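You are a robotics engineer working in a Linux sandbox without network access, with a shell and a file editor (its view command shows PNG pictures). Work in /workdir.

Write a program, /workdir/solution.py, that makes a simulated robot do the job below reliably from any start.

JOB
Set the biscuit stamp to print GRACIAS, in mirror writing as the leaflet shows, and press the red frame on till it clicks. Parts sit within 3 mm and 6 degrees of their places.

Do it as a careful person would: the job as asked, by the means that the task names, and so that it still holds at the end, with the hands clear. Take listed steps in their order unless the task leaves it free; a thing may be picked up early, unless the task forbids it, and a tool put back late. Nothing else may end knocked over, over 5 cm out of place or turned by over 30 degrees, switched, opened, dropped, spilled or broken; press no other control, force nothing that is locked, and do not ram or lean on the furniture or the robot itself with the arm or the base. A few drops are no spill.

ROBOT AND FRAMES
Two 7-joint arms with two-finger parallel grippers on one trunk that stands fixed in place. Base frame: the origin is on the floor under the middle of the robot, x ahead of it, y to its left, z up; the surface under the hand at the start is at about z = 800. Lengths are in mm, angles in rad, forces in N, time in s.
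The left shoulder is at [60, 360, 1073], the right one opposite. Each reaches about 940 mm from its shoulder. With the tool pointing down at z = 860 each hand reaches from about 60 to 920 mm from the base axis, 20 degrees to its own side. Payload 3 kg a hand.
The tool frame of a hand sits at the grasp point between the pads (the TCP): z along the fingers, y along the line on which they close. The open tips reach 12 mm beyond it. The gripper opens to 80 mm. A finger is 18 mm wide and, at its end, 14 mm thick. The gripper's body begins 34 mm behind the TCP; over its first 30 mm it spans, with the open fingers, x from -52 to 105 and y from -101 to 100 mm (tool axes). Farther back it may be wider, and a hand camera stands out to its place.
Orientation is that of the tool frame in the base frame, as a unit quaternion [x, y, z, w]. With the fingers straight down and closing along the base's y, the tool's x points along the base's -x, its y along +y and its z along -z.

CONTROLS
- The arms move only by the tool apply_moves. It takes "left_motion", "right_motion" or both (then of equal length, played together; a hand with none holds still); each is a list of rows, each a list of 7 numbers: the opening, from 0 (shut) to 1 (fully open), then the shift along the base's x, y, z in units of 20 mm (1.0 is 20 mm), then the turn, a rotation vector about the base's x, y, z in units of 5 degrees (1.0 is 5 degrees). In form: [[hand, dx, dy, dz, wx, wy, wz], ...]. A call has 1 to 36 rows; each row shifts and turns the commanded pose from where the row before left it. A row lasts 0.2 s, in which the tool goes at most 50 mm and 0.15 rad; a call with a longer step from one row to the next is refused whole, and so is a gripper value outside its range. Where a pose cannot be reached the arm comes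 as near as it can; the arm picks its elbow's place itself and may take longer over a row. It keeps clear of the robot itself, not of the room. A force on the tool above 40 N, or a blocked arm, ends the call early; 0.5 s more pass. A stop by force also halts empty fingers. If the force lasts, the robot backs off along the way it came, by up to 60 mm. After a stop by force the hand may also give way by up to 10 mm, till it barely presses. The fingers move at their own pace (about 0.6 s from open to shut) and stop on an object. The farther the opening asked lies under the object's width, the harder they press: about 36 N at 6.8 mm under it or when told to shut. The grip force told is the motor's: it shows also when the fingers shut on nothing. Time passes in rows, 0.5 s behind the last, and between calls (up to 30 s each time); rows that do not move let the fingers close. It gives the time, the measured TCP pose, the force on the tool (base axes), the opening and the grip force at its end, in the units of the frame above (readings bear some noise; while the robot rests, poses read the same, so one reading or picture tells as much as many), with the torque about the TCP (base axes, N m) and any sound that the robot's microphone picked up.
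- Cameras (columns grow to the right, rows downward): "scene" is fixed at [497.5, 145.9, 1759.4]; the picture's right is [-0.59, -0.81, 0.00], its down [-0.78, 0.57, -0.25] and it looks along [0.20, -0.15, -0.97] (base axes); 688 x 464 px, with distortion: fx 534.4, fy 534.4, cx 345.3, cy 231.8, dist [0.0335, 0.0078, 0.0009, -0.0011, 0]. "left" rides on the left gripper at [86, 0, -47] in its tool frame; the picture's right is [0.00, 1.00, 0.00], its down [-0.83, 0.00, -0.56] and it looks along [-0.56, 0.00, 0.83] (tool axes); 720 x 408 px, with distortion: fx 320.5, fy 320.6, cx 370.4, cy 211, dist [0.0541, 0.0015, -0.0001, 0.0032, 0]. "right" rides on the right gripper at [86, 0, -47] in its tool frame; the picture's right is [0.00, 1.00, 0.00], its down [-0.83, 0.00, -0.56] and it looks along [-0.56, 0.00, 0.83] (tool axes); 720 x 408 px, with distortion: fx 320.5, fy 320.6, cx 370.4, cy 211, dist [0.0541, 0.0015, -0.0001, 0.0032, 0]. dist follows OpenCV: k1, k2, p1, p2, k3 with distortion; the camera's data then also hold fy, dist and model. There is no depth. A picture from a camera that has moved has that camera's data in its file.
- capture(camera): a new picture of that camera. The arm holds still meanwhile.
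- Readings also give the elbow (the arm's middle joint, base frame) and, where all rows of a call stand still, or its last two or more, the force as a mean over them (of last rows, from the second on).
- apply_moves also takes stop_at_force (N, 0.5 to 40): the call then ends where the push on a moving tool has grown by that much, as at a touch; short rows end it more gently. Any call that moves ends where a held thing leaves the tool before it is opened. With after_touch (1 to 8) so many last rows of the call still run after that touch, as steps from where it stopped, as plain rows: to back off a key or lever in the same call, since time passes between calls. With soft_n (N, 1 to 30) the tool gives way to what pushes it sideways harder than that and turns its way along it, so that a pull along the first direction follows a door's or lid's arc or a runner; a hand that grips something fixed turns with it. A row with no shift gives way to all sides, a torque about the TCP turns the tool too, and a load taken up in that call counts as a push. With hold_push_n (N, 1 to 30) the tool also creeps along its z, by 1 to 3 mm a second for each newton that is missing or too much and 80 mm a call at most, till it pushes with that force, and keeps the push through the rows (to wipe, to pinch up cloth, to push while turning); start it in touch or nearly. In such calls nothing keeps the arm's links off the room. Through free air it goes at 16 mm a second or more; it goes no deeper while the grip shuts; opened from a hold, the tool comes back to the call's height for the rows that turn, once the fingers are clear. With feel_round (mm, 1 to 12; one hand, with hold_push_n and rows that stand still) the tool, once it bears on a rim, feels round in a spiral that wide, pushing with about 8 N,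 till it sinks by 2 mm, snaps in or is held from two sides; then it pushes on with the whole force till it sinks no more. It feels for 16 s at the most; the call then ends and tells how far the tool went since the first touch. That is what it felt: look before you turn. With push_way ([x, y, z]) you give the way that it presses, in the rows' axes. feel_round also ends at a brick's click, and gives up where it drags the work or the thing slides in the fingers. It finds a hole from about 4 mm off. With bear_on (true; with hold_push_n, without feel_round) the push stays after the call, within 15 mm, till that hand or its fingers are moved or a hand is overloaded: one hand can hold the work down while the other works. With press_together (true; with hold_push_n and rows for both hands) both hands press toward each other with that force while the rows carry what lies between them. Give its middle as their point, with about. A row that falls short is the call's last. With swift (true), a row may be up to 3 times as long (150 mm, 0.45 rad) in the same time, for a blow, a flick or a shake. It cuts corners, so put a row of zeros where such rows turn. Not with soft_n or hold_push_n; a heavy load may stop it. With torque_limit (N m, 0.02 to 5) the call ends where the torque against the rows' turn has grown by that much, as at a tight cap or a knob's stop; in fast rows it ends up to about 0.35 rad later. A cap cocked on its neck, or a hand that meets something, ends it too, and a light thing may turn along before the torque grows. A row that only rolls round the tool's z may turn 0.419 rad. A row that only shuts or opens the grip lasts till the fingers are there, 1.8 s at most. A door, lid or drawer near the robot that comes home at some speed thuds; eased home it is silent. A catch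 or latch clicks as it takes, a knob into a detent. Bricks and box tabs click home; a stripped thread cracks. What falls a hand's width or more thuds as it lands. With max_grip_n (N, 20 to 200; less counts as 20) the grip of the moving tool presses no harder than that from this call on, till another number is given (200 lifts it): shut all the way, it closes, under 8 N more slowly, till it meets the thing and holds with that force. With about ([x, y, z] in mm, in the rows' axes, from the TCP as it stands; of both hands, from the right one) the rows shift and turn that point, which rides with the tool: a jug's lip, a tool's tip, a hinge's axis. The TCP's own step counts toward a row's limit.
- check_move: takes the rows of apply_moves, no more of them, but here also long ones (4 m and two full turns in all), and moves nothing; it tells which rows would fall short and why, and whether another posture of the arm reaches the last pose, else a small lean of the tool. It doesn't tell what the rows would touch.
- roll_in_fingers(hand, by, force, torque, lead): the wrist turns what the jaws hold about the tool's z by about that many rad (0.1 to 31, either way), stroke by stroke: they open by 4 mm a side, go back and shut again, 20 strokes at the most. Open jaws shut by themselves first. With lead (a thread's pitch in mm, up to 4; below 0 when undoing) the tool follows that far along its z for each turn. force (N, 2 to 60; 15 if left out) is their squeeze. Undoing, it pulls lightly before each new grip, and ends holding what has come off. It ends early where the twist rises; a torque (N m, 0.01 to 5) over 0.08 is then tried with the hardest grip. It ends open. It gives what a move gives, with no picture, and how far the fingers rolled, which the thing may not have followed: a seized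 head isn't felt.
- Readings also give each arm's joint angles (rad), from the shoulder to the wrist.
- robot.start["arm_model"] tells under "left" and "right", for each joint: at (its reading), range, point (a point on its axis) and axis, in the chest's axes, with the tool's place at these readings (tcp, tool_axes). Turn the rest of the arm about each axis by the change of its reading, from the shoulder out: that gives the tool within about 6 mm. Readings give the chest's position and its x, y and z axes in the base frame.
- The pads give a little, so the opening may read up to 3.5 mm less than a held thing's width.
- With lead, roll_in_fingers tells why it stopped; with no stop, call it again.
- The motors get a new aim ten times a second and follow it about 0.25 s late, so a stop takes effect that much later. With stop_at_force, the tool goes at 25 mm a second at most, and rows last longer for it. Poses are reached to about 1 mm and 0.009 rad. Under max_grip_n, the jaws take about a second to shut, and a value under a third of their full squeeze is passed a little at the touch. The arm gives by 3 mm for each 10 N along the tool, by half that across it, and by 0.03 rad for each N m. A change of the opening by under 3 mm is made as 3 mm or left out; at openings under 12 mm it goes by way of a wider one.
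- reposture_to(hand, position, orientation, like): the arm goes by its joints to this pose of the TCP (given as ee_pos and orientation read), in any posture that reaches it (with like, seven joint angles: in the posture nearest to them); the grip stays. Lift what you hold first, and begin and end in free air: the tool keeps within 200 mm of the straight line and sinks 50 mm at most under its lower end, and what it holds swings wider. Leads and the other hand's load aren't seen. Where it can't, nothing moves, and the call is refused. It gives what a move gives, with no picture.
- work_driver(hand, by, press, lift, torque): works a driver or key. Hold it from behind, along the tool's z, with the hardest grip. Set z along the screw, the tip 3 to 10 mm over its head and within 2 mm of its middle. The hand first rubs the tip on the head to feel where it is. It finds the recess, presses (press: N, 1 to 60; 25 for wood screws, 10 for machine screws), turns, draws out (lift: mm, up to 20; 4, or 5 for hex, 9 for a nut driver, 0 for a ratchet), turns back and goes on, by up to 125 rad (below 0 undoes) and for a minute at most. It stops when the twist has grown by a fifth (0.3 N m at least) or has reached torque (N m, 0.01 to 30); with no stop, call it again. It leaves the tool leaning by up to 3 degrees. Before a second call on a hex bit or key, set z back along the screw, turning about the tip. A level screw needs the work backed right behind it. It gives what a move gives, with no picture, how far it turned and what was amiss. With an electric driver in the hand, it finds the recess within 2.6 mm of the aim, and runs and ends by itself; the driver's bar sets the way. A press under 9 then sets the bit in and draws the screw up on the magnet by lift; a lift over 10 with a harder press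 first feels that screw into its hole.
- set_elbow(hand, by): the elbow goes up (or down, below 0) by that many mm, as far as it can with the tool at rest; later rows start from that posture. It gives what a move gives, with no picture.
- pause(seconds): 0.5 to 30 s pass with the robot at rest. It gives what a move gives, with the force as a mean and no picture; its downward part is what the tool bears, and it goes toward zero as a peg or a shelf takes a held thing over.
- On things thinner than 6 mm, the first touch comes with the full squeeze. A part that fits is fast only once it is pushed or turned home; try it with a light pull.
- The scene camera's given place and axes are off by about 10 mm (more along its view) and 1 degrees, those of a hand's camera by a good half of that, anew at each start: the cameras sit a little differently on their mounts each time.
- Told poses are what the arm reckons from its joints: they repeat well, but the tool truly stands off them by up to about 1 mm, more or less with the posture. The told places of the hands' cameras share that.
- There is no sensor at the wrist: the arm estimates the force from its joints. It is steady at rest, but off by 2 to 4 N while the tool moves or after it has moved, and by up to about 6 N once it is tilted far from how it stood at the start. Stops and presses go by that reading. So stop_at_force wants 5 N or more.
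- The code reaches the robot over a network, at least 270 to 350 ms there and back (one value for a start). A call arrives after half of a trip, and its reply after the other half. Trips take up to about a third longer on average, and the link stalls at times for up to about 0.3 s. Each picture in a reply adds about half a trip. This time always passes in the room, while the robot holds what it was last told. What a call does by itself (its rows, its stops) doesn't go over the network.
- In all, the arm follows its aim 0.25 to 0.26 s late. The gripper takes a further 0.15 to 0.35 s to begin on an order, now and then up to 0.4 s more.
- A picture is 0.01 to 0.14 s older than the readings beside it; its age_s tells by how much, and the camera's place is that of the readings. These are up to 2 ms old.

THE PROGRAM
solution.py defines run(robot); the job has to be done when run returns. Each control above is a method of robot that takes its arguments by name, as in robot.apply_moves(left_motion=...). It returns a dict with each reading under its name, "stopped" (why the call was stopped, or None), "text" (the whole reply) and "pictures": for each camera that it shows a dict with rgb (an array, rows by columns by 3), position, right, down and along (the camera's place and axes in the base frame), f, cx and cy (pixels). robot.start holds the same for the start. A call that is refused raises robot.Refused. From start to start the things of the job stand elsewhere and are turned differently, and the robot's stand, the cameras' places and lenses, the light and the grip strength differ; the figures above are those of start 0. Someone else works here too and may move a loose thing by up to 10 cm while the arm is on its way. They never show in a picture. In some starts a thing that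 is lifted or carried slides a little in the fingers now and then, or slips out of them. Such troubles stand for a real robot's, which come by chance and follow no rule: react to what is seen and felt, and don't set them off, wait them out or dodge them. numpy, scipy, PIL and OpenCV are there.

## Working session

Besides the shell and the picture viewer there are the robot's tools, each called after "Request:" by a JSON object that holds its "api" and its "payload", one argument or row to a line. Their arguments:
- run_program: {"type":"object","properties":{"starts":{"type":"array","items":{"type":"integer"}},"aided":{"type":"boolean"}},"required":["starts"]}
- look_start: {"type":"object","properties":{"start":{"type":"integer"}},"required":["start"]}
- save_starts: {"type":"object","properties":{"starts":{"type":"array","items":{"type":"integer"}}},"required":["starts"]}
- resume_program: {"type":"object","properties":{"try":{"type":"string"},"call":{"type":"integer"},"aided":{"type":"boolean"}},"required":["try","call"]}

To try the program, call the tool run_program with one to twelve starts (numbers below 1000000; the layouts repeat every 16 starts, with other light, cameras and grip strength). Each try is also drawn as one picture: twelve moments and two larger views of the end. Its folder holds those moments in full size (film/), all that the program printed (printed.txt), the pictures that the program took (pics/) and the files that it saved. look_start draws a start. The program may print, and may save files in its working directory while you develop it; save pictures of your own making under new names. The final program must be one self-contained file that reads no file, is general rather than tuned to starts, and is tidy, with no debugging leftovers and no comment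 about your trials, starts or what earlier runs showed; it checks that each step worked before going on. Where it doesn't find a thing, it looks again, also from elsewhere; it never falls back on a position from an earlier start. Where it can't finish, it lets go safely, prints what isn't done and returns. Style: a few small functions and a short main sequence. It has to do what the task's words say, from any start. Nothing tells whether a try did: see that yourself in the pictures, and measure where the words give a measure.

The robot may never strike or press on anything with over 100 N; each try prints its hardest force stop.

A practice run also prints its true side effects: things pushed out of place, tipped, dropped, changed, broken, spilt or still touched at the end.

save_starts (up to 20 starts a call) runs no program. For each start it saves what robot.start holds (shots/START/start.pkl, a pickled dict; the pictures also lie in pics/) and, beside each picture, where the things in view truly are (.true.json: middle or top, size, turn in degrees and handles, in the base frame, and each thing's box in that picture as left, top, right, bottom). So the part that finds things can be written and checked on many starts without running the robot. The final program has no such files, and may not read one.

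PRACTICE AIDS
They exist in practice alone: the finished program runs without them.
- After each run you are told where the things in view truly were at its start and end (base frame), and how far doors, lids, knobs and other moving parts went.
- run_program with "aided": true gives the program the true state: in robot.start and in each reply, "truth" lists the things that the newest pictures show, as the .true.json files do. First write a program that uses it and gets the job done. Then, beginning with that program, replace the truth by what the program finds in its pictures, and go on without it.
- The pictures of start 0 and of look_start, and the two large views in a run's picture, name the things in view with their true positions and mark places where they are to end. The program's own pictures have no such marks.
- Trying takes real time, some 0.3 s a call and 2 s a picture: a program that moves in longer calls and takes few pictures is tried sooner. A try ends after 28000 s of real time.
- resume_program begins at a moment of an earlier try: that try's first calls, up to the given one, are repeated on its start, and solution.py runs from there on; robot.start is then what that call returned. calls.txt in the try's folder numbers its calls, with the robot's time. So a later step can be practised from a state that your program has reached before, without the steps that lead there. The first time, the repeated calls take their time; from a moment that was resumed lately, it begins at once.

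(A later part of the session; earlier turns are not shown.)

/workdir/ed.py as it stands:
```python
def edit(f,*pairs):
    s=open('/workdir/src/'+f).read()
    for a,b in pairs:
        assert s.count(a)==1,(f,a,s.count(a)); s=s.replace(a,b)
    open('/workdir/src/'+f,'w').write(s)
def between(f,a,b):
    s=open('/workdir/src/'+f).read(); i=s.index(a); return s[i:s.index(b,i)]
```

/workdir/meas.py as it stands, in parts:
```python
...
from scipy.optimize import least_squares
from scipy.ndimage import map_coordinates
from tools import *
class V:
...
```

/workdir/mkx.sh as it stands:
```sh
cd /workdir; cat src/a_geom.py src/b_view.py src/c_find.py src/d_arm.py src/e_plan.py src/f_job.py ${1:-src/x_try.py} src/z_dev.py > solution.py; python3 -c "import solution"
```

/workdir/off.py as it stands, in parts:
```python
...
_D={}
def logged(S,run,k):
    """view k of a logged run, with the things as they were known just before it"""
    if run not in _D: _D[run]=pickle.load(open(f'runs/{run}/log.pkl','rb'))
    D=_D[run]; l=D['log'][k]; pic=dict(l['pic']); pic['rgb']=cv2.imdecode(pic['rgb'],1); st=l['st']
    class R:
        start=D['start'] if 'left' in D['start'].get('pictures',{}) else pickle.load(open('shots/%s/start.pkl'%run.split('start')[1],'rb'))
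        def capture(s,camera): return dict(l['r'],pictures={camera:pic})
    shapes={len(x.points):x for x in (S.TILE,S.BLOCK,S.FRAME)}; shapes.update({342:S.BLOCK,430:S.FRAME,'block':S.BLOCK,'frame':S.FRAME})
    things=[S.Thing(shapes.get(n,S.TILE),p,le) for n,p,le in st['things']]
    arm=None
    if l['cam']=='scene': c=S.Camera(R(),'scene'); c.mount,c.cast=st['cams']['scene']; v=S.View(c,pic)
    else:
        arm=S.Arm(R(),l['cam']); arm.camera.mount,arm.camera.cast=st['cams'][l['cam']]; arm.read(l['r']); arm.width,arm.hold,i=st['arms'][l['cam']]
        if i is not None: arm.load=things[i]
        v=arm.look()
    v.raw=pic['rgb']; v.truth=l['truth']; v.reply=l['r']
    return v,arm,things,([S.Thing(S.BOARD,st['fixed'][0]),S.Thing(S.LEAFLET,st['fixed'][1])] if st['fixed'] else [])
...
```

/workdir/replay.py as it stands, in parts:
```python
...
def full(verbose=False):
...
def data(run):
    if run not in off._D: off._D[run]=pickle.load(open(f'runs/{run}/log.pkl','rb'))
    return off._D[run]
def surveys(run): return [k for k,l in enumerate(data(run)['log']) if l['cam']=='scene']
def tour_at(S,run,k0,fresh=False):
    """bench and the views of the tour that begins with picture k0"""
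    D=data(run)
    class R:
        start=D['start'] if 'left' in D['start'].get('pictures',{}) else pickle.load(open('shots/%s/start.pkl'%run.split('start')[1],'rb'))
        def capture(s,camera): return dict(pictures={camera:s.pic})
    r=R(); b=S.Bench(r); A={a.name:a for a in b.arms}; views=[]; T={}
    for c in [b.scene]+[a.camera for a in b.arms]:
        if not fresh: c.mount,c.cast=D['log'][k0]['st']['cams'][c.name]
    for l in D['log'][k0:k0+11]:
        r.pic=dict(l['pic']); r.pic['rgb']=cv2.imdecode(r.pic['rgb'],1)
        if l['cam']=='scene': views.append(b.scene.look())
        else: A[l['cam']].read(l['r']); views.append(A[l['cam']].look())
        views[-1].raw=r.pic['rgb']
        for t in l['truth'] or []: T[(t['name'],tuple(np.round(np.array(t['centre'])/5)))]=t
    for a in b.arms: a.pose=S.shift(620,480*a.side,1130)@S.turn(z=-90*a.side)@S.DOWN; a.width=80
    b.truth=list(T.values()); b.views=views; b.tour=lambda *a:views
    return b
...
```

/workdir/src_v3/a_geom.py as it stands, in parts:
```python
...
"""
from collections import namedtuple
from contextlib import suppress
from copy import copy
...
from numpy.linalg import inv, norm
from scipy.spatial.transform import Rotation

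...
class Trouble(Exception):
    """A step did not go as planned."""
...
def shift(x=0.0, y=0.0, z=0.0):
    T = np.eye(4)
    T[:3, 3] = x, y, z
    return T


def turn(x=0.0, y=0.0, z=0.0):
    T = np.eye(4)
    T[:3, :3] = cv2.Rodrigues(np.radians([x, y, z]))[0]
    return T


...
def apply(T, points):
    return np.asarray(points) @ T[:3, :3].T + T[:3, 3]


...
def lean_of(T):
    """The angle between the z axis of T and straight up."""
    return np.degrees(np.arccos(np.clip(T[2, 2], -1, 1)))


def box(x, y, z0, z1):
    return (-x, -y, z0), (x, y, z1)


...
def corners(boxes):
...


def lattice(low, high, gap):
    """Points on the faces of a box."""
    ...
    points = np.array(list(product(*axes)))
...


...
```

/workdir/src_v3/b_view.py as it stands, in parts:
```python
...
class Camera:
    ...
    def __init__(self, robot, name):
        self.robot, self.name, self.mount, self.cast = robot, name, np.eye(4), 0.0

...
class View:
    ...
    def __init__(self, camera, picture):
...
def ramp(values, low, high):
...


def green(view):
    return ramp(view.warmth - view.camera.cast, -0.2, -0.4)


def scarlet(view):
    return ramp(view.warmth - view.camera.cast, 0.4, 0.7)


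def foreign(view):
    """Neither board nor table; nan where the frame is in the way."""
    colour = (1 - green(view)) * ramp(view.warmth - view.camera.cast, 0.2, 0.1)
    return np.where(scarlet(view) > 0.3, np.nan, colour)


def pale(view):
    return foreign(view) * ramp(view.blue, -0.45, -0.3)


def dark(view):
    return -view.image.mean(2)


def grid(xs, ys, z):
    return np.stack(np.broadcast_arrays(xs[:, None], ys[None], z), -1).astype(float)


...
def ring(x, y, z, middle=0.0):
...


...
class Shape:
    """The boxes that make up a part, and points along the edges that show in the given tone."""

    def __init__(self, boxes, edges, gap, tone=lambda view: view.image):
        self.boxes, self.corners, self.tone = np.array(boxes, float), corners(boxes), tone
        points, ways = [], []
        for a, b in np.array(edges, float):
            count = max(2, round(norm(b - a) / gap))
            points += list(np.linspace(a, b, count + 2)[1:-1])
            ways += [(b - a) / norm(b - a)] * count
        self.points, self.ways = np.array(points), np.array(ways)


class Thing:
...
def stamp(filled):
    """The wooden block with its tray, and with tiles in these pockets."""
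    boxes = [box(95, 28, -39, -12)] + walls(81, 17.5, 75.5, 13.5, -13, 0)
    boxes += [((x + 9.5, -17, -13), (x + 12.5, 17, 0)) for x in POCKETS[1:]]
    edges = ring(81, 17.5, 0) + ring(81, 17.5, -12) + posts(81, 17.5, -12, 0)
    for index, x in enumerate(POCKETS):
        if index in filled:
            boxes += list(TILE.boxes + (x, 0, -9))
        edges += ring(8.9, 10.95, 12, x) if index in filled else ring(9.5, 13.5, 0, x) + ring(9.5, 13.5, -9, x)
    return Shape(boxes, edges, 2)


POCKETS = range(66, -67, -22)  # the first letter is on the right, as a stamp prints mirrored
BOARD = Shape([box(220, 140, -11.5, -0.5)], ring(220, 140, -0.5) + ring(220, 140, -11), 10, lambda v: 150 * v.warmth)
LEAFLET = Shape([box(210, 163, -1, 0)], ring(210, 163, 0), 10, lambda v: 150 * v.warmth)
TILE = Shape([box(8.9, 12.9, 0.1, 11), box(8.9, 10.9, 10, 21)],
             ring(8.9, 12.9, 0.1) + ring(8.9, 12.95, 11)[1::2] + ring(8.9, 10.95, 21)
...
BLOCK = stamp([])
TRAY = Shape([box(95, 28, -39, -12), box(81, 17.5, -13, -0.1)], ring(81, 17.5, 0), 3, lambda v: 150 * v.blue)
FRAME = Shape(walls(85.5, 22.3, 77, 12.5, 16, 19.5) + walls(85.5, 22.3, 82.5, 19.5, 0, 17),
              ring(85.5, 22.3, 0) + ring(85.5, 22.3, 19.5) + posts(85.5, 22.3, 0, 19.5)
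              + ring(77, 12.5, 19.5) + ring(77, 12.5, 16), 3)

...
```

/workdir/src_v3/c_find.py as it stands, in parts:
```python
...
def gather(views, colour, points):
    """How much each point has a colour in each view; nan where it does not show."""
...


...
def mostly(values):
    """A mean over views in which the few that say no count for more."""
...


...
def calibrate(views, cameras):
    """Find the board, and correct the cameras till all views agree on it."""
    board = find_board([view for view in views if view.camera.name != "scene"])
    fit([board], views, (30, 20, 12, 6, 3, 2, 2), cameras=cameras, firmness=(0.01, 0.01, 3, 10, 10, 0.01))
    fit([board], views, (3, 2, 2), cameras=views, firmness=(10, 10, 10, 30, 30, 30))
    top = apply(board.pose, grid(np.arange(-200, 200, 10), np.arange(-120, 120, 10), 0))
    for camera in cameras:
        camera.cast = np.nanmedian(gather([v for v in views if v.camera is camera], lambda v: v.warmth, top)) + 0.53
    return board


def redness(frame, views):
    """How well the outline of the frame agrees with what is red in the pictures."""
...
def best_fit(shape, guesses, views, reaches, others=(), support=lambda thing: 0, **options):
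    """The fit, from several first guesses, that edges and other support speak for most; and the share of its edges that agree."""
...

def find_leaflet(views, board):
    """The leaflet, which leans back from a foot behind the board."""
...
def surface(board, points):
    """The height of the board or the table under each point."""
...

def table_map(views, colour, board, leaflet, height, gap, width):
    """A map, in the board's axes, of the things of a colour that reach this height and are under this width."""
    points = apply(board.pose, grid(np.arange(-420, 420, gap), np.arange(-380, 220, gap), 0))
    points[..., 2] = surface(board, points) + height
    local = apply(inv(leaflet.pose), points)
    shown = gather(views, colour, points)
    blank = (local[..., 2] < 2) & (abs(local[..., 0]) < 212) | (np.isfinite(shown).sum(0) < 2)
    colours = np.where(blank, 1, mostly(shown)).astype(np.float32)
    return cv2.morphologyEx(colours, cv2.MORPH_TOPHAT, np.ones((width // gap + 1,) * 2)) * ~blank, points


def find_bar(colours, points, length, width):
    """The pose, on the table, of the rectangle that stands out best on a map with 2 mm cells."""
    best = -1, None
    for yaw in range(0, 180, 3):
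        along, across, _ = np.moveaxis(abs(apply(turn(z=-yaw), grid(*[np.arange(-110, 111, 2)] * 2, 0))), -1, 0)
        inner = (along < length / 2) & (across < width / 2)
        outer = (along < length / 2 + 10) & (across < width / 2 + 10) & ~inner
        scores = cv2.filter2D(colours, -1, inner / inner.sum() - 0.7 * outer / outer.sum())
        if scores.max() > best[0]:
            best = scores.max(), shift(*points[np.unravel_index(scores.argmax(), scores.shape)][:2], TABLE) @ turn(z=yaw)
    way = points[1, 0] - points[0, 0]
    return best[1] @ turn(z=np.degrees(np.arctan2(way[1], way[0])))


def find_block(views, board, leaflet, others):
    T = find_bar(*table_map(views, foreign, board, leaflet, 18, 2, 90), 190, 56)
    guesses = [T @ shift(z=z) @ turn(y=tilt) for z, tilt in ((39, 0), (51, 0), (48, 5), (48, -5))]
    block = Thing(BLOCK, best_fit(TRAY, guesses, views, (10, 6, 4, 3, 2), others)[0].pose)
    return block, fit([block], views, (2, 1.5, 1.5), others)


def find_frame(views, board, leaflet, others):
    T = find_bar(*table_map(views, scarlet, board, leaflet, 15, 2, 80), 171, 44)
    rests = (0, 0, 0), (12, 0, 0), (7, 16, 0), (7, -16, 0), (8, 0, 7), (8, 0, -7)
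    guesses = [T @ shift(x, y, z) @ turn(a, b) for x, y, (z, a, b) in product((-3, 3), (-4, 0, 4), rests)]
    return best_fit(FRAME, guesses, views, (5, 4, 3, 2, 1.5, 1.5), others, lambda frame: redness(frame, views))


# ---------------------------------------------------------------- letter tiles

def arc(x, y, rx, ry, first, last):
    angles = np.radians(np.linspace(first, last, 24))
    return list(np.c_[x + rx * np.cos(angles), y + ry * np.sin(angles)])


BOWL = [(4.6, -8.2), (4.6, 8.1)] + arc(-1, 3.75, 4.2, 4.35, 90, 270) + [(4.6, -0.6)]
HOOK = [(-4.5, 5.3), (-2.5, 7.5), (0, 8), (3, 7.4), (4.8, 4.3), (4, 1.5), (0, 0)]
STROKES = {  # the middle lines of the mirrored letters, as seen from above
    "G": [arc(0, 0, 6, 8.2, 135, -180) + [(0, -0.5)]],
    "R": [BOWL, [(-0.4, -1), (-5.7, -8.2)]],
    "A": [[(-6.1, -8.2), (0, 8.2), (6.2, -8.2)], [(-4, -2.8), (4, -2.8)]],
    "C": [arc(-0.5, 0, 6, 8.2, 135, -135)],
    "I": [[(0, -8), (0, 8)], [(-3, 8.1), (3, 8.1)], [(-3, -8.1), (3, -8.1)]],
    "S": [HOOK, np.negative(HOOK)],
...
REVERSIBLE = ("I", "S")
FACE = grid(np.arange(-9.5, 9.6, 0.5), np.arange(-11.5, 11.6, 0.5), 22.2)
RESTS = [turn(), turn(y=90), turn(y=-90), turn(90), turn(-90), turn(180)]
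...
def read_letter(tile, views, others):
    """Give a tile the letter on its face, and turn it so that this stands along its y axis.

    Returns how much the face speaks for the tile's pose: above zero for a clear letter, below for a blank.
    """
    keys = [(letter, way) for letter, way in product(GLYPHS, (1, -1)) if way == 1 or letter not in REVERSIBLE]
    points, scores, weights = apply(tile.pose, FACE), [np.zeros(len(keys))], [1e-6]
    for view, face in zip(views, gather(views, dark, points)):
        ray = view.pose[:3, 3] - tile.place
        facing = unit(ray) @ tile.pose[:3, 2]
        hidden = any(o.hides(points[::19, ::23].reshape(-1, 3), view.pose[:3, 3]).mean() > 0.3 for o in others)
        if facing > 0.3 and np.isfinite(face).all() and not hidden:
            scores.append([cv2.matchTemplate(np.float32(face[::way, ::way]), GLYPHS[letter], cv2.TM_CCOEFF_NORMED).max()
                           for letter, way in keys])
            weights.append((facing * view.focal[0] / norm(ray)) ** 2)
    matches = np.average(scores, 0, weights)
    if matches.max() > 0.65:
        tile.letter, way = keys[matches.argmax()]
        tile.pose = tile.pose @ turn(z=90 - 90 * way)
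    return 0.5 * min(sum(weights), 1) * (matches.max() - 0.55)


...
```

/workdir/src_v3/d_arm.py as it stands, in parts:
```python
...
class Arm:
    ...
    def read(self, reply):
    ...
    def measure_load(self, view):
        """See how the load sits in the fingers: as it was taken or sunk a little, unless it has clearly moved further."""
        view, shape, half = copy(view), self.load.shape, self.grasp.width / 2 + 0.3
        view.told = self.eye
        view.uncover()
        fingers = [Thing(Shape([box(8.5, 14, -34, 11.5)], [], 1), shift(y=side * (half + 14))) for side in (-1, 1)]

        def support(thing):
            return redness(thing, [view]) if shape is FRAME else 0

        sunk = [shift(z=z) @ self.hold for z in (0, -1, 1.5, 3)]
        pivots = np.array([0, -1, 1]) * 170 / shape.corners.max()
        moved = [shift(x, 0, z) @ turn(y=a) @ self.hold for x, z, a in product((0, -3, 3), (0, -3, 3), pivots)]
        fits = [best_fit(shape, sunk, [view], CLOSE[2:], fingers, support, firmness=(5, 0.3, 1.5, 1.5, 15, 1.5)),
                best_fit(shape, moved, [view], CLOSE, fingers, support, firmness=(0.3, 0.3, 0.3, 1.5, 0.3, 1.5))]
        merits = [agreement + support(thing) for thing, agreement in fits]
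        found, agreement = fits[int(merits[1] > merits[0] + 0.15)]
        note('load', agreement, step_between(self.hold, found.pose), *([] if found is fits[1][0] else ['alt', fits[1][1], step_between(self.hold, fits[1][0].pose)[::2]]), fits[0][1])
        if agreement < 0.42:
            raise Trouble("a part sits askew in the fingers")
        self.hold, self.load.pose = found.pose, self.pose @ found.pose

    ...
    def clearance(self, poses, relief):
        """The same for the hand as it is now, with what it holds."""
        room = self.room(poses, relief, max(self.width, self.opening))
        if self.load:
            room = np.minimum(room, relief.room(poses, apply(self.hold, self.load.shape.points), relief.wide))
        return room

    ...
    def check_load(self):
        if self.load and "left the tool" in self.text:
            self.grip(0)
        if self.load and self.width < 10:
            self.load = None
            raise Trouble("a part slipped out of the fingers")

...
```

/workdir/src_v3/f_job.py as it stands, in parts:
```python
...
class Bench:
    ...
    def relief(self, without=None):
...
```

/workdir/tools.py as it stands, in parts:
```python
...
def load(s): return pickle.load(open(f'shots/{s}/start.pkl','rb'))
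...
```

View /workdir/v/a.png

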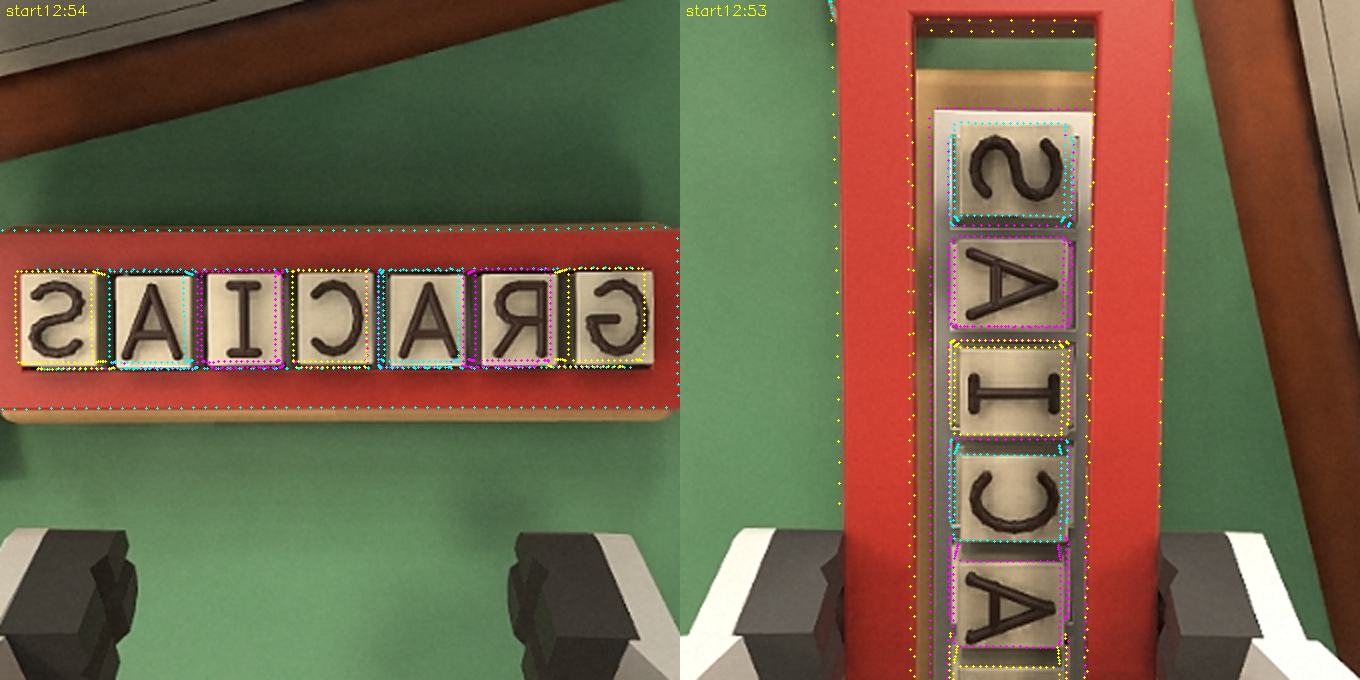

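```bash
cd /workdir && cat src/x_state.py src/x_try.py mkx.sh; cat > e1.py <<'E'
from ed import *
edit('a_geom.py',("from collections import namedtuple\n","from collections import Counter, namedtuple\n"),
 ("from scipy.spatial","from scipy.ndimage import gaussian_filter\nfrom scipy.spatial"))
edit('b_view.py',
("robot, name, np.eye(4), 0.0","robot, name, np.eye(4), (0, 0)"),
(between('b_view.py',"def green(view):","def dark(view):"),'''def green(view):
    return ramp(view.warmth - view.camera.cast[0], -0.2, -0.4)


def scarlet(view):
    return ramp(view.warmth - view.camera.cast[0], 0.4, 0.7)


def foreign(view):
    """Neither board nor table; nan where the frame is in the way."""
    colour = (1 - green(view)) * ramp(view.warmth - view.camera.cast[0], 0.2, 0.1)
    return np.where(scarlet(view) > 0.3, np.nan, colour)


def pale(view):
    """Paler than wood and dough."""
    return foreign(view) * ramp(view.blue - view.camera.cast[1], -0.42, -0.28)


def cream(view):
    """Pale like a tile, not bluish like the tray."""
    return pale(view) * ramp(view.blue - view.camera.cast[1], -0.02, -0.08)


'''),
('''    def __init__(self, boxes, edges, gap, tone=lambda view: view.image):
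        self.boxes, self.corners, self.tone = np.array(boxes, float), corners(boxes), tone
''','''    def __init__(self, name, boxes, edges=(), gap=10, tone=lambda view: view.image):
        self.name, self.boxes, self.corners, self.tone = name, np.array(boxes, float), corners(boxes), tone
        self.hull = lattice(self.corners.min(0), self.corners.max(0), 9)
'''),
("boxes = [box(95, 28, -39, -12)] + walls","boxes = [box(95, 28, -39, -12), box(81, 17, -13, -9.1)] + walls"),
("return Shape(boxes, edges, 2)",'return Shape("block", boxes, edges, 2)'),
("BOARD = Shape(",'BOARD = Shape("board", '),("LEAFLET = Shape(",'LEAFLET = Shape("leaflet", '),("TILE = Shape(",'TILE = Shape("tile", '),
("TRAY = Shape(",'TRAY = Shape("tray", '),("FRAME = Shape(",'FRAME = Shape("frame", '),
("+ ring(77, 12.5, 19.5) + ring(77, 12.5, 16), 3)","+ ring(77, 12.5, 19.5) + ring(77, 12.5, 16) + ring(82.5, 19.5, 0), 3)"),
)
edit('c_find.py',
("""        camera.cast = np.nanmedian(gather([v for v in views if v.camera is camera], lambda v: v.warmth, top)) + 0.53
""","""        own = [view for view in views if view.camera is camera]
        camera.cast = (np.nanmedian(gather(own, lambda v: v.warmth, top)) + 0.53,
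                       np.nanmedian(gather(own, lambda v: v.blue, top)) + 0.25)
"""),
(between('c_find.py',"def table_map(","def find_bar("),'''def bench_map(views, colour, points, leaflet, blank):
    """How much each point has a colour from all sides; blank where it is not seen or lies behind the leaflet."""
    local, shown = apply(inv(leaflet.pose), points), gather(views, colour, points)
    unknown = (local[..., 2] < 2) & (abs(local[..., 0]) < 212) | (np.isfinite(shown).sum(0) < 2)
    return np.where(unknown, blank, mostly(shown)).astype(np.float32), unknown


def table_map(views, colour, board, leaflet, height, gap, width):
    """A map, in the board's axes, of the things of a colour that reach this height and are under this width."""
    points = apply(board.pose, grid(np.arange(-420, 420, gap), np.arange(-350, 220, gap), 0))
    points[..., 2] = surface(board, points) + height
    colours, unknown = bench_map(views, colour, points, leaflet, 1)
    return cv2.morphologyEx(colours, cv2.MORPH_TOPHAT, np.ones((width // gap + 1,) * 2)) * ~unknown, points


'''),
(between('c_find.py',"def find_block(","# ---------------------------------------------------------------- letter"),'''def find_block(views, board, leaflet, others):
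    """The block, with tiles in those pockets that have their colour; and the share of its edges that agree."""
    T = find_bar(*table_map(views, foreign, board, leaflet, 18, 2, 90), 190, 56)
    guesses = [T @ shift(z=z) @ turn(y=tilt) for z, tilt in ((39, 0), (51, 0), (48, 5), (48, -5))]
    T = best_fit(TRAY, guesses, views, (10, 6, 4, 3, 2), others)[0].pose
    tops = [apply(T, grid(np.arange(x - 6, x + 7), np.arange(-8, 9), 8)) for x in POCKETS]
    shape = stamp([i for i, top in enumerate(tops) if mostly(gather(views, cream, top)).mean() > 0.6])
    roll = np.degrees(np.arcsin(T[2, 1]))
    return best_fit(shape, [T @ turn(a) @ shift(x) for a in (0, -roll) for x in (-1.5, 0, 1.5)], views, (3, 2, 1.5, 1.5), others)


def find_frame(views, board, leaflet, others):
    """The frame, whichever way up, from the cloud of points that look red from all sides."""
    points = np.concatenate([grid(np.arange(-420, 420, 4), np.arange(-350, 200, 4), z)[None] for z in range(-10, 90, 4)])
    points = apply(board.pose, points)
    red = np.array([bench_map(views, scarlet, layer, leaflet, 0)[0] for layer in points]) ** 4
    peak = points.reshape(-1, 3)[gaussian_filter(red, 7, mode="constant").argmax()]
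    near = (norm(points - peak, axis=-1) < 170) & (red > 0.1) & (points[..., 2] > surface(board, points))
    if near.sum() < 100:
        raise Trouble("the frame is not to be seen")
    axes = np.linalg.eigh(np.cov(points[near].T, aweights=red[near]))[1][:, ::-1]
    T = shift(*np.average(points[near], 0, red[near]))
    T[:3, :3] = axes * np.linalg.det(axes)
    guesses = [T @ shift(x, y, z) @ turn(roll + half) @ shift(z=-11)
               for x, y, z, roll, half in product((-4, 4), (-2.5, 2.5), (-3, 3), (-10, 0, 10), (0, 180))]
    return best_fit(FRAME, guesses, views, (6, 4, 3, 2, 1.5, 1.5), others, lambda frame: redness(frame, views))


'''),
("FACE = grid(np.arange(-9.5, 9.6, 0.5), np.arange(-11.5, 11.6, 0.5), 22.2)","FACE = grid(np.arange(-10, 10.1, 0.5), np.arange(-12, 12.1, 0.5), 22.2)"),
("points[::19, ::23]","points[::20, ::24]"),
)
edit('d_arm.py',('Shape([box(8.5, 14, -34, 11.5)], [], 1)','Shape("finger", [box(8.5, 14, -34, 11.5)])'),
("self.load.shape.points), relief.wide","self.load.shape.hull), relief.wide"),
('Trouble("a part sits askew in the fingers")','Trouble("the %s sits askew in the fingers" % shape.name)'),
('''            self.load = None
            raise Trouble("a part slipped out of the fingers")''','''            lost, self.load = self.load, None
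            raise Trouble("the %s slipped out of the fingers" % lost.shape.name)'''))
E
python3 e1.py
cat > t29.py <<'E'
# block + frame finders on all logged surveys
from replay import *
import sys,glob
S=full(); part=int(sys.argv[1])
runs=[d[5:] for d in sorted(glob.glob('runs/02[0-9]_*'))][part::2] if len(sys.argv)<3 else sys.argv[2:]
for run in runs:
    ks=surveys(run); last=None
    for i,k in enumerate(ks):
        if k+11>len(data(run)['log']) or any(l['cam']=='scene' for l in data(run)['log'][k+1:k+11]): continue
        if i>2 and run!='023_start9': continue
        b=tour_at(S,run,k); V=b.views; C=[b.scene]+[a.camera for a in b.arms]
        if any(a[2] is not None for a in data(run)['log'][k]['st']['arms'].values()): continue
        board=S.calibrate(V,C); lf=S.find_leaflet(V,board); t0=time.time(); bl,ag=S.find_block(V,board,lf,[board,lf]); t1=time.time()
        fr,fa=S.find_frame(V,board,lf,[board,lf,bl]); t2=time.time()
        tb=[t for t in b.truth if 'block' in t['name']]; tf=[t for t in b.truth if 'frame' in t['name']]
        e=lambda T,t,z:(S.apply(T,(0,0,z))-t[0]['centre']).round() if t else None
        print(run[1:],i,'B %.2f'%ag,e(bl.pose,tb,-19.5),'%.1f/%s'%(S.lean_of(bl.pose),tb and tb[0]['tilt']),(len(bl.shape.boxes)-12)//2,'| F %.2f'%fa,e(fr.pose,tf,9.7),'%.1f/%s'%(S.lean_of(fr.pose),tf and tf[0]['tilt']),'%.0f %.0f'%(t1-t0,t2-t1),flush=True)
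    off._D.clear()
E
export OMP_NUM_THREADS=1 OPENBLAS_NUM_THREADS=1; python3 t29.py 0 023_start9 023_start13
```

```text
import pickle
def restore_bench(robot, run, k):
    D = pickle.load(open('/workdir/runs/%s/log.pkl' % run, 'rb')); st = D['log'][k]['st']
    now, robot.start = robot.start, D['start']
    b = Bench(robot)
    shapes = {342: BLOCK, 430: FRAME, 'block': BLOCK, 'frame': FRAME}
    b.things = [Thing(shapes.get(n, TILE), p, le) for n, p, le in st['things']]
    b.block = b.things[0]; b.frame = [t for t in b.things if t.shape is FRAME][0]
    b.board, b.leaflet = Thing(BOARD, st['fixed'][0]), Thing(LEAFLET, st['fixed'][1])
    b.ground = bare_relief(b.board, b.leaflet, Relief())
    for i in range(7):
        for t in b.things:
            if t.shape is TILE and norm(t.place - slot(b.block, i)[:3, 3]) < 5: b.slots[i] = t
    for c in [a.camera for a in b.arms] + [b.scene]: c.mount, c.cast = st['cams'][c.name]
    for a in b.arms:
        a.read(now); a.aim, a.settled, a.opening = a.pose, 0, a.width
        _, a.hold, i = st['arms'][a.name]
        if i is not None:
            a.load, a.opening = b.things[i], 0
            w = 44 if a.load.shape is FRAME else 22
            a.grasp = Grasp(inv(a.hold), w, w + 12, 0, True)
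    return b


def run(robot):
    bench = Bench(robot)
    bench.survey()
    for tile in bench.tiles():
        if tile.letter not in ("U", "P", "E") and not np.isfinite(merits(bench.arms, [tile.pose], GRASPS[TILE], bench.relief(tile)).max()):
            attempt(drag, bench, tile)
            for arm in bench.arms: arm.rise()
cd /workdir; cat src/a_geom.py src/b_view.py src/c_find.py src/d_arm.py src/e_plan.py src/f_job.py ${1:-src/x_try.py} src/z_dev.py > solution.py; python3 -c "import solution"Traceback (most recent call last):
  File "/workdir/t29.py", line 13, in <module>
    board=S.calibrate(V,C); lf=S.find_leaflet(V,board); t0=time.time(); bl,ag=S.find_block(V,board,lf,[board,lf]); t1=time.time()
  File "c_find.py", line 38, in calibrate
  File "c_find.py", line 27, in find_board
  File "c_find.py", line 11, in gather
  File "b_view.py", line 49, in map
  File "b_view.py", line 84, in green
TypeError: 'float' object is not subscriptable
```

```bash
cd /workdir && sed -i "s/if not fresh: c.mount,c.cast=D\['log'\]\[k0\]\['st'\]\['cams'\]\[c.name\]/if not fresh: c.mount,c.cast=cams(D['log'][k0]['st'],c.name)/" replay.py && python3 - <<'E'
s=open('off.py').read()
s=s.replace("_D={}\n","_D={}\ndef cams(st,name):\n    m,c=st['cams'][name]; return m,(c if isinstance(c,tuple) else (c,0))\n")
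s=s.replace("c.mount,c.cast=st['cams']['scene']","c.mount,c.cast=cams(st,'scene')").replace("arm.camera.cast=st['cams'][l['cam']]","arm.camera.cast=cams(st,l['cam'])")
s=s.replace("things=[S.Thing(shapes.get(n,S.TILE),p,le) for n,p,le in st['things']]","things=[S.Thing(S.stamp(st['seated']) if n=='block' and 'seated' in st else shapes.get(n,S.TILE),p,le) for n,p,le in st['things']]")
open('off.py','w').write(s)
E
export OMP_NUM_THREADS=1 OPENBLAS_NUM_THREADS=1; (timeout 560 python3 t29.py 0 > o0.txt 2>&1 &  timeout 560 python3 t29.py 1 > o1.txt 2>&1; wait); cat o0.txt o1.txt
```

```text
20_start0 0 B 0.83 [-0. -1. -0.] 0.1/0 0 | F 0.64 [-7. -6. -0.] 17.9/17 1 6
20_start0 2 B 0.80 [-0. -0.  0.] 0.2/0 3 | F 0.61 [-7. -7.  0.] 17.9/17 1 6
20_start14 0 B 0.66 [-0.  0. -0.] 0.2/0 0 | F 0.34 [-2.  4. -3.] 29.8/12 1 6
20_start14 1 B 0.61 [2. 1. 1.] 0.5/0 1 | F 0.75 [-1.  1. -0.] 13.6/12 1 6
20_start14 2 B 0.66 [0. 1. 0.] 0.1/0 1 | F 0.73 [-0.  0.  1.] 13.8/12 1 7
20_start3 0 B 0.74 [ 1. -0.  0.] 0.3/0 0 | F 0.64 [ 1. -1.  1.] 19.0/18 2 9
20_start3 1 B 0.72 [-0. -0.  0.] 0.4/0 1 | F 0.60 [-0. -1. -0.] 18.7/18 1 9
20_start3 2 B 0.75 [-0.  0.  0.] 0.2/0 2 | F 0.58 [ 0. -1. -0.] 18.9/18 2 11
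20_start5 0 B 0.84 [-0. -0. -0.] 0.2/0 0 | F 0.64 [-0.  1. -1.] 1.6/0 2 11
20_start5 2 B 0.80 [-0.  0.  0.] 0.5/0 1 | F 0.68 [-0.  1. -1.] 1.7/0 2 11
21_start1 0 B 0.75 [ 0. -0. -0.] 0.2/0 0 | F 0.66 [-1.  0. -1.] 7.4/6 2 9
21_start1 1 B 0.79 [-0. -0. -1.] 0.1/0 2 | F 0.64 [-1.  0. -1.] 7.1/6 2 11
21_start11 0 B 0.71 [-0.  0. -0.] 0.2/0 0 | F 0.62 [-1.  0. -1.] 1.1/0 2 12
21_start11 1 B 0.71 [0. 1. 0.] 0.8/0 0 | F 0.71 [-0.  0. -1.] 0.1/0 1 13
21_start15 0 B 0.66 [-0.  0.  1.] 0.4/0 0 | F 0.60 [-0.  1.  1.] 14.8/13 2 10
21_start15 2 B 0.63 [-0. -1.  0.] 0.5/0 7 | F 0.50 [ -6. -17.  -0.] 0.6/0 2 16
21_start6 0 B 0.83 [-0. -0. -0.] 0.1/0 0 | F 0.71 [-1.  0. -2.] 1.6/0 2 7
21_start6 1 B 0.83 [-0. -0. -0.] 0.1/0 2 | F 0.70 [-1.  0. -1.] 1.3/0 2 9
21_start6 2 B 0.77 [-0. -0. -0.] 0.4/0 2 | F 0.71 [-1.  1. -2.] 1.6/0 2 9
21_start8 0 B 0.83 [-0.  0. -0.] 0.2/0 0 | F 0.67 [-1. -0. -0.] 8.5/8 2 8
22_start13 0 B 0.72 [ 0.  0. -0.] 0.2/0 0 | F 0.72 [-1.  0. -1.] 1.3/0 1 7
22_start4 0 B 0.65 [-0.  1.  1.] 0.1/0 0 | F 0.64 [-0.  0. -1.] 0.8/0 2 12
23_start0 0 B 0.84 [-0. -1. -0.] 0.1/0 0 | F 0.66 [-7. -6. -0.] 17.9/17 2 7
23_start0 1 B 0.82 [-0. -1.  0.] 0.3/0 2 | F 0.64 [-7. -6. -0.] 18.1/17 2 8
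23_start0 2 B 0.81 [ 0. -1.  0.] 0.2/0 5 | F 0.63 [-7. -6.  0.] 17.9/17 2 8
23_start13 0 B 0.72 [ 0.  0. -0.] 0.1/0 0 | F 0.70 [-1. -0. -1.] 1.2/0 1 7
23_start13 1 B 0.72 [-0.  0.  0.] 0.4/0 4 | F 0.70 [-1.  0. -1.] 1.4/0 1 9
23_start13 2 B 0.72 [-0. -0. -0.] 0.3/0 4 | F 0.71 [-1. -0. -1.] 1.4/0 1 9
23_start3 0 B 0.76 [ 0. -0.  0.] 0.3/0 0 | F 0.63 [ 1. -1.  1.] 19.0/18 2 9
23_start3 1 B 0.72 [ 0. -0.  0.] 0.2/0 1 | F 0.59 [ 0. -1.  0.] 18.8/18 2 10
23_start3 2 B 0.73 [ 0. -0.  0.] 0.1/0 1 | F 0.57 [ 0. -1. -0.] 18.8/18 2 10
23_start5 0 B 0.84 [-0.  0. -0.] 0.1/0 0 | F 0.66 [-0.  1. -1.] 1.8/0 2 10
23_start9 0 B 0.76 [-1. -0. -0.] 0.2/0 0 | F 0.63 [0. 0. 1.] 22.3/22 2 9
23_start9 1 B 0.70 [-0. -0. -0.] 0.2/0 1 | F 0.60 [-0.  1. -0.] 22.3/22 2 9
23_start9 2 B 0.75 [-0. -0. -1.] 0.2/0 7 | F 0.27 [226. -15.  24.] 104.4/180 2 11
23_start9 3 B 0.71 [-0. -0. -1.] 0.4/0 7 | F 0.59 [-0. -1. -1.] 179.5/180 2 15
23_start9 4 B 0.79 [ 0.  0. -0.] 0.4/0 7 | F 0.29 [228.  -3.  24.] 77.5/180 2 12
23_start9 5 B 0.74 [-0. -0. -1.] 0.3/0 7 | F 0.31 [228. -12.  23.] 78.7/180 2 11
20_start1 0 B 0.77 [-0. -0. -1.] 0.1/0 0 | F 0.66 [-1.  0. -2.] 7.2/6 1 7
20_start2 0 B 0.64 [ 0.  1. -0.] 0.0/0 0 | F 0.49 [-5. -9. -1.] 8.0/7 1 7
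20_start4 0 B 0.63 [-0.  1.  0.] 0.2/0 0 | F 0.61 [-0.  0. -1.] 0.9/0 1 11
20_start4 1 B 0.75 [-1.  0.  0.] 0.3/0 0 | F 0.50 [-18.  -9.  -0.] 1.8/0 2 10
20_start9 0 B 0.73 [-1. -0. -0.] 0.2/0 0 | F 0.60 [0. 0. 1.] 22.5/22 2 8
21_start10 0 B 0.70 [ 1.  0. -1.] 6.2/6 0 | F 0.56 [-10.  -9.  -2.] 8.7/9 1 9
21_start10 2 B 0.75 [0. 1. 1.] 0.2/0 5 | F 0.61 [-6. -5. -1.] 8.3/9 2 12
21_start12 0 B 0.81 [-0. -0.  0.] 0.0/0 0 | F 0.76 [-0. -0. -0.] 6.9/6 2 10
21_start12 1 B 0.78 [-0. -0.  0.] 0.2/0 2 | F 0.59 [11.  7. -2.] 6.7/6 2 10
21_start12 2 B 0.80 [-0. -0.  1.] 0.1/0 2 | F 0.63 [ 7.  4. -1.] 6.6/6 2 11
21_start2 0 B 0.66 [ 0.  1. -1.] 0.1/0 0 | F 0.49 [-5. -9. -1.] 7.9/7 2 10
21_start7 0 B 0.77 [ 0. -1. -0.] 0.2/0 0 | F 0.47 [24.  6. -3.] 6.0/6 2 8
21_start7 1 B 0.79 [ 0. -0. -0.] 0.1/0 3 | F 0.56 [14.  3. -2.] 6.0/6 2 11
21_start7 2 B 0.78 [ 0. -0. -0.] 0.4/0 3 | F 0.56 [18.  4. -2.] 6.2/6 2 11
22_start12 0 B 0.78 [-0. -0.  0.] 0.2/0 0 | F 0.75 [-0. -0. -1.] 6.7/6 2 9
22_start3 0 B 0.75 [ 0. -0.  0.] 0.0/0 0 | F 0.63 [ 1. -1.  1.] 19.0/18 2 10
22_start6 0 B 0.84 [-0.  0. -1.] 0.2/0 0 | F 0.73 [-1.  0. -2.] 1.6/0 2 7
23_start12 0 B 0.82 [-0. -0.  0.] 0.1/0 0 | F 0.72 [-0. -0. -0.] 6.7/6 2 9
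23_start12 1 B 0.80 [-1.  0.  1.] 0.5/0 7 | F 0.67 [ 0.  0. -0.] 0.5/0 2 11
23_start14 0 B 0.58 [-0.  0. -0.] 0.1/0 0 | F 0.31 [-0.  3.  2.] 31.5/12 1 6
23_start14 1 B 0.67 [-0. -0.  1.] 0.6/0 5 | F 0.77 [-0.  0.  1.] 13.6/12 1 6
23_start4 0 B 0.66 [-0.  1.  0.] 0.2/0 0 | F 0.65 [-0.  0. -1.] 1.1/0 2 12
23_start4 1 B 0.74 [-1.  1.  0.] 0.1/0 1 | F 0.51 [-17.  -9.  -0.] 1.8/0 2 12
23_start4 2 B 0.72 [-0.  0. -0.] 0.9/0 4 | F 0.53 [-13.  -6.  -2.] 1.2/0 2 13
23_start6 0 B 0.83 [-0. -0. -0.] 0.2/0 0 | F 0.71 [-1.  1. -2.] 1.6/0 2 7
23_start6 1 B 0.83 [-0.  0. -0.] 0.6/0 6 | F 0.70 [-1.  0. -1.] 1.3/0 2 10
```

```bash
cd /workdir && cat > e1.py <<'E'
from ed import *
edit('a_geom.py',("from scipy.ndimage import gaussian_filter\n","from scipy.ndimage import map_coordinates\n"))
edit('c_find.py',
(between('c_find.py',"def find_frame(","# ---------------------------------------------------------------- letter"),'''def find_frame(views, board, leaflet, others):
    """The frame, whichever way up, from the cloud of points that look red from all sides."""
    layers = [apply(board.pose, grid(np.arange(-420, 420, 2), np.arange(-350, 220, 2), z)) for z in range(-12, 92, 4)]
    red = np.array([bench_map(views, scarlet, layer, leaflet, 0)[0] for layer in layers])
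    T = find_bar(narrow(red[3:].max(0), 40), layers[0], 171, 44)
    spots = np.array([inv(board.pose) @ T @ shift(0, y, z) for y, z in product(range(-6, 7, 3), range(9, 85, 3))])
    turns = np.array([turn(y=pitch) @ turn(roll) for pitch, roll in product(range(-24, 25, 4), range(-90, 90, 10))])
    poses = (spots[:, None] @ turns).reshape(-1, 4, 4)

    def share(points):
        x, y, z = np.moveaxis(points @ poses[:, :3, :3].transpose(0, 2, 1) + poses[:, None, :3, 3], -1, 0)
        return map_coordinates(red, [(z + 12) / 4, (x + 420) / 2, (y + 350) / 2], order=1).mean(1)

    skirt, around = np.array(list(product(range(-80, 81, 20), (-20, 20), (-7, 0, 7)))), lattice(*box(80, 28, -16, 16), 20)
    T = board.pose @ poses[(share(skirt) - 0.5 * share(around)).argmax()]
    guesses = [T @ shift(x, y, z) @ turn(roll) @ shift(z=-10)
               for x, y, z, roll in product((-5, 0, 5), (-2, 2), (-2, 2), (-6, 6, 174, 186))]
    return best_fit(FRAME, guesses, views, (5, 4, 3, 2, 1.5, 1.5), others, lambda frame: redness(frame, views))


'''),
("    return cv2.morphologyEx(colours, cv2.MORPH_TOPHAT, np.ones((width // gap + 1,) * 2)) * ~unknown, points\n","    return narrow(colours, width // gap) * ~unknown, points\n"),
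("def table_map(",'''def narrow(colours, cells):
    """The map without what is wider than so many cells."""
    return cv2.morphologyEx(colours, cv2.MORPH_TOPHAT, np.ones((cells + 1, cells + 1)))


def table_map('''))
E
python3 e1.py; sed -i 's/t0=time.time(); bl,ag/t0=time.time(); bl,ag/; s/print(run\[1:\],i,.*$/E=e(fr.pose,tf,9.7); bad=E is None or abs(E).max()>2 or abs(S.lean_of(fr.pose)-tf[0]["tilt"])>3\n        print(("\\n%s %d F %.2f %s %.1f\/%s %.0fs\\n"%(run[1:],i,fa,E,S.lean_of(fr.pose),tf and tf[0]["tilt"],t2-t1)) if bad else "%.2f"%fa,end=" ",flush=True)/' t29.py
export OMP_NUM_THREADS=1 OPENBLAS_NUM_THREADS=1; (timeout 570 python3 t29.py 0 > o0.txt 2>&1 &  timeout 570 python3 t29.py 1 > o1.txt 2>&1; wait); cat o0.txt o1.txt
```

```text
0.70 0.74 
20_start14 0 F 0.49 [ 0. 26. 19.] 60.0/12 10s
 
20_start14 1 F 0.41 [ 2. 26. 18.] 60.7/12 10s
 0.73 0.63 0.59 0.59 0.62 0.67 0.66 0.64 0.63 0.71 0.60 0.63 0.71 0.70 0.71 0.67 0.72 0.64 0.76 0.73 0.72 0.70 0.70 0.71 0.63 0.58 0.56 0.63 0.63 0.60 
23_start9 2 F 0.30 [223.  -3.  39.] 78.3/180 13s
 0.58 
23_start9 4 F 0.31 [223.  -9.  39.] 77.0/180 15s
 
23_start9 5 F 0.34 [222.  -2.  40.] 80.2/180 14s
 0.65 0.57 0.61 0.63 0.61 0.67 0.68 0.76 0.72 0.74 0.57 0.66 0.71 0.74 0.75 0.59 0.72 0.72 0.67 
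23_start14 0 F 0.49 [-1. 27. 19.] 59.8/12 10s
 
23_start14 1 F 0.43 [ 3. 20. 21.] 76.6/12 10s
 0.65 0.64 0.64 0.71 0.72 
```

```bash
cd /workdir && export OMP_NUM_THREADS=1 OPENBLAS_NUM_THREADS=1; cat > t30.py <<'E'
from replay import *
import sys
S=full(); ims=[]
for a in sys.argv[1:]:
    run,i=a.split(':'); k=surveys(run)[int(i)]; b=tour_at(S,run,k); V=b.views
    board=S.calibrate(V,[b.scene]+[a.camera for a in b.arms]); lf=S.find_leaflet(V,board)
    layers = [S.apply(board.pose, S.grid(np.arange(-420, 420, 2), np.arange(-350, 220, 2), z)) for z in range(-12, 92, 4)]
    red = np.array([S.bench_map(V, S.scarlet, layer, lf, 0)[0] for layer in layers])
    im=lambda m:cv2.cvtColor(np.uint8(np.nan_to_num(m,nan=.3).clip(0,1)*255).T[::-1].copy(),cv2.COLOR_GRAY2BGR)
    g=S.gather(V,S.scarlet,layers[5]); small=[cv2.resize(im(x),(140,95),interpolation=cv2.INTER_AREA) for x in list(g)+[g[0]*0]]
    ims.append(np.concatenate([im(red[3:].max(0)),im(red[5]),np.concatenate([np.concatenate(small[i:i+4],1) for i in range(0,12,4)]),cv2.resize(V[0].raw[...,::-1],(422,285))],1))
cv2.imwrite('v/a.png',np.concatenate(ims))
E
rm -f v/a.png; python3 t30.py 023_start14:0 023_start14:1 023_start9:2 023_start9:3
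```

```text
(no output)
```

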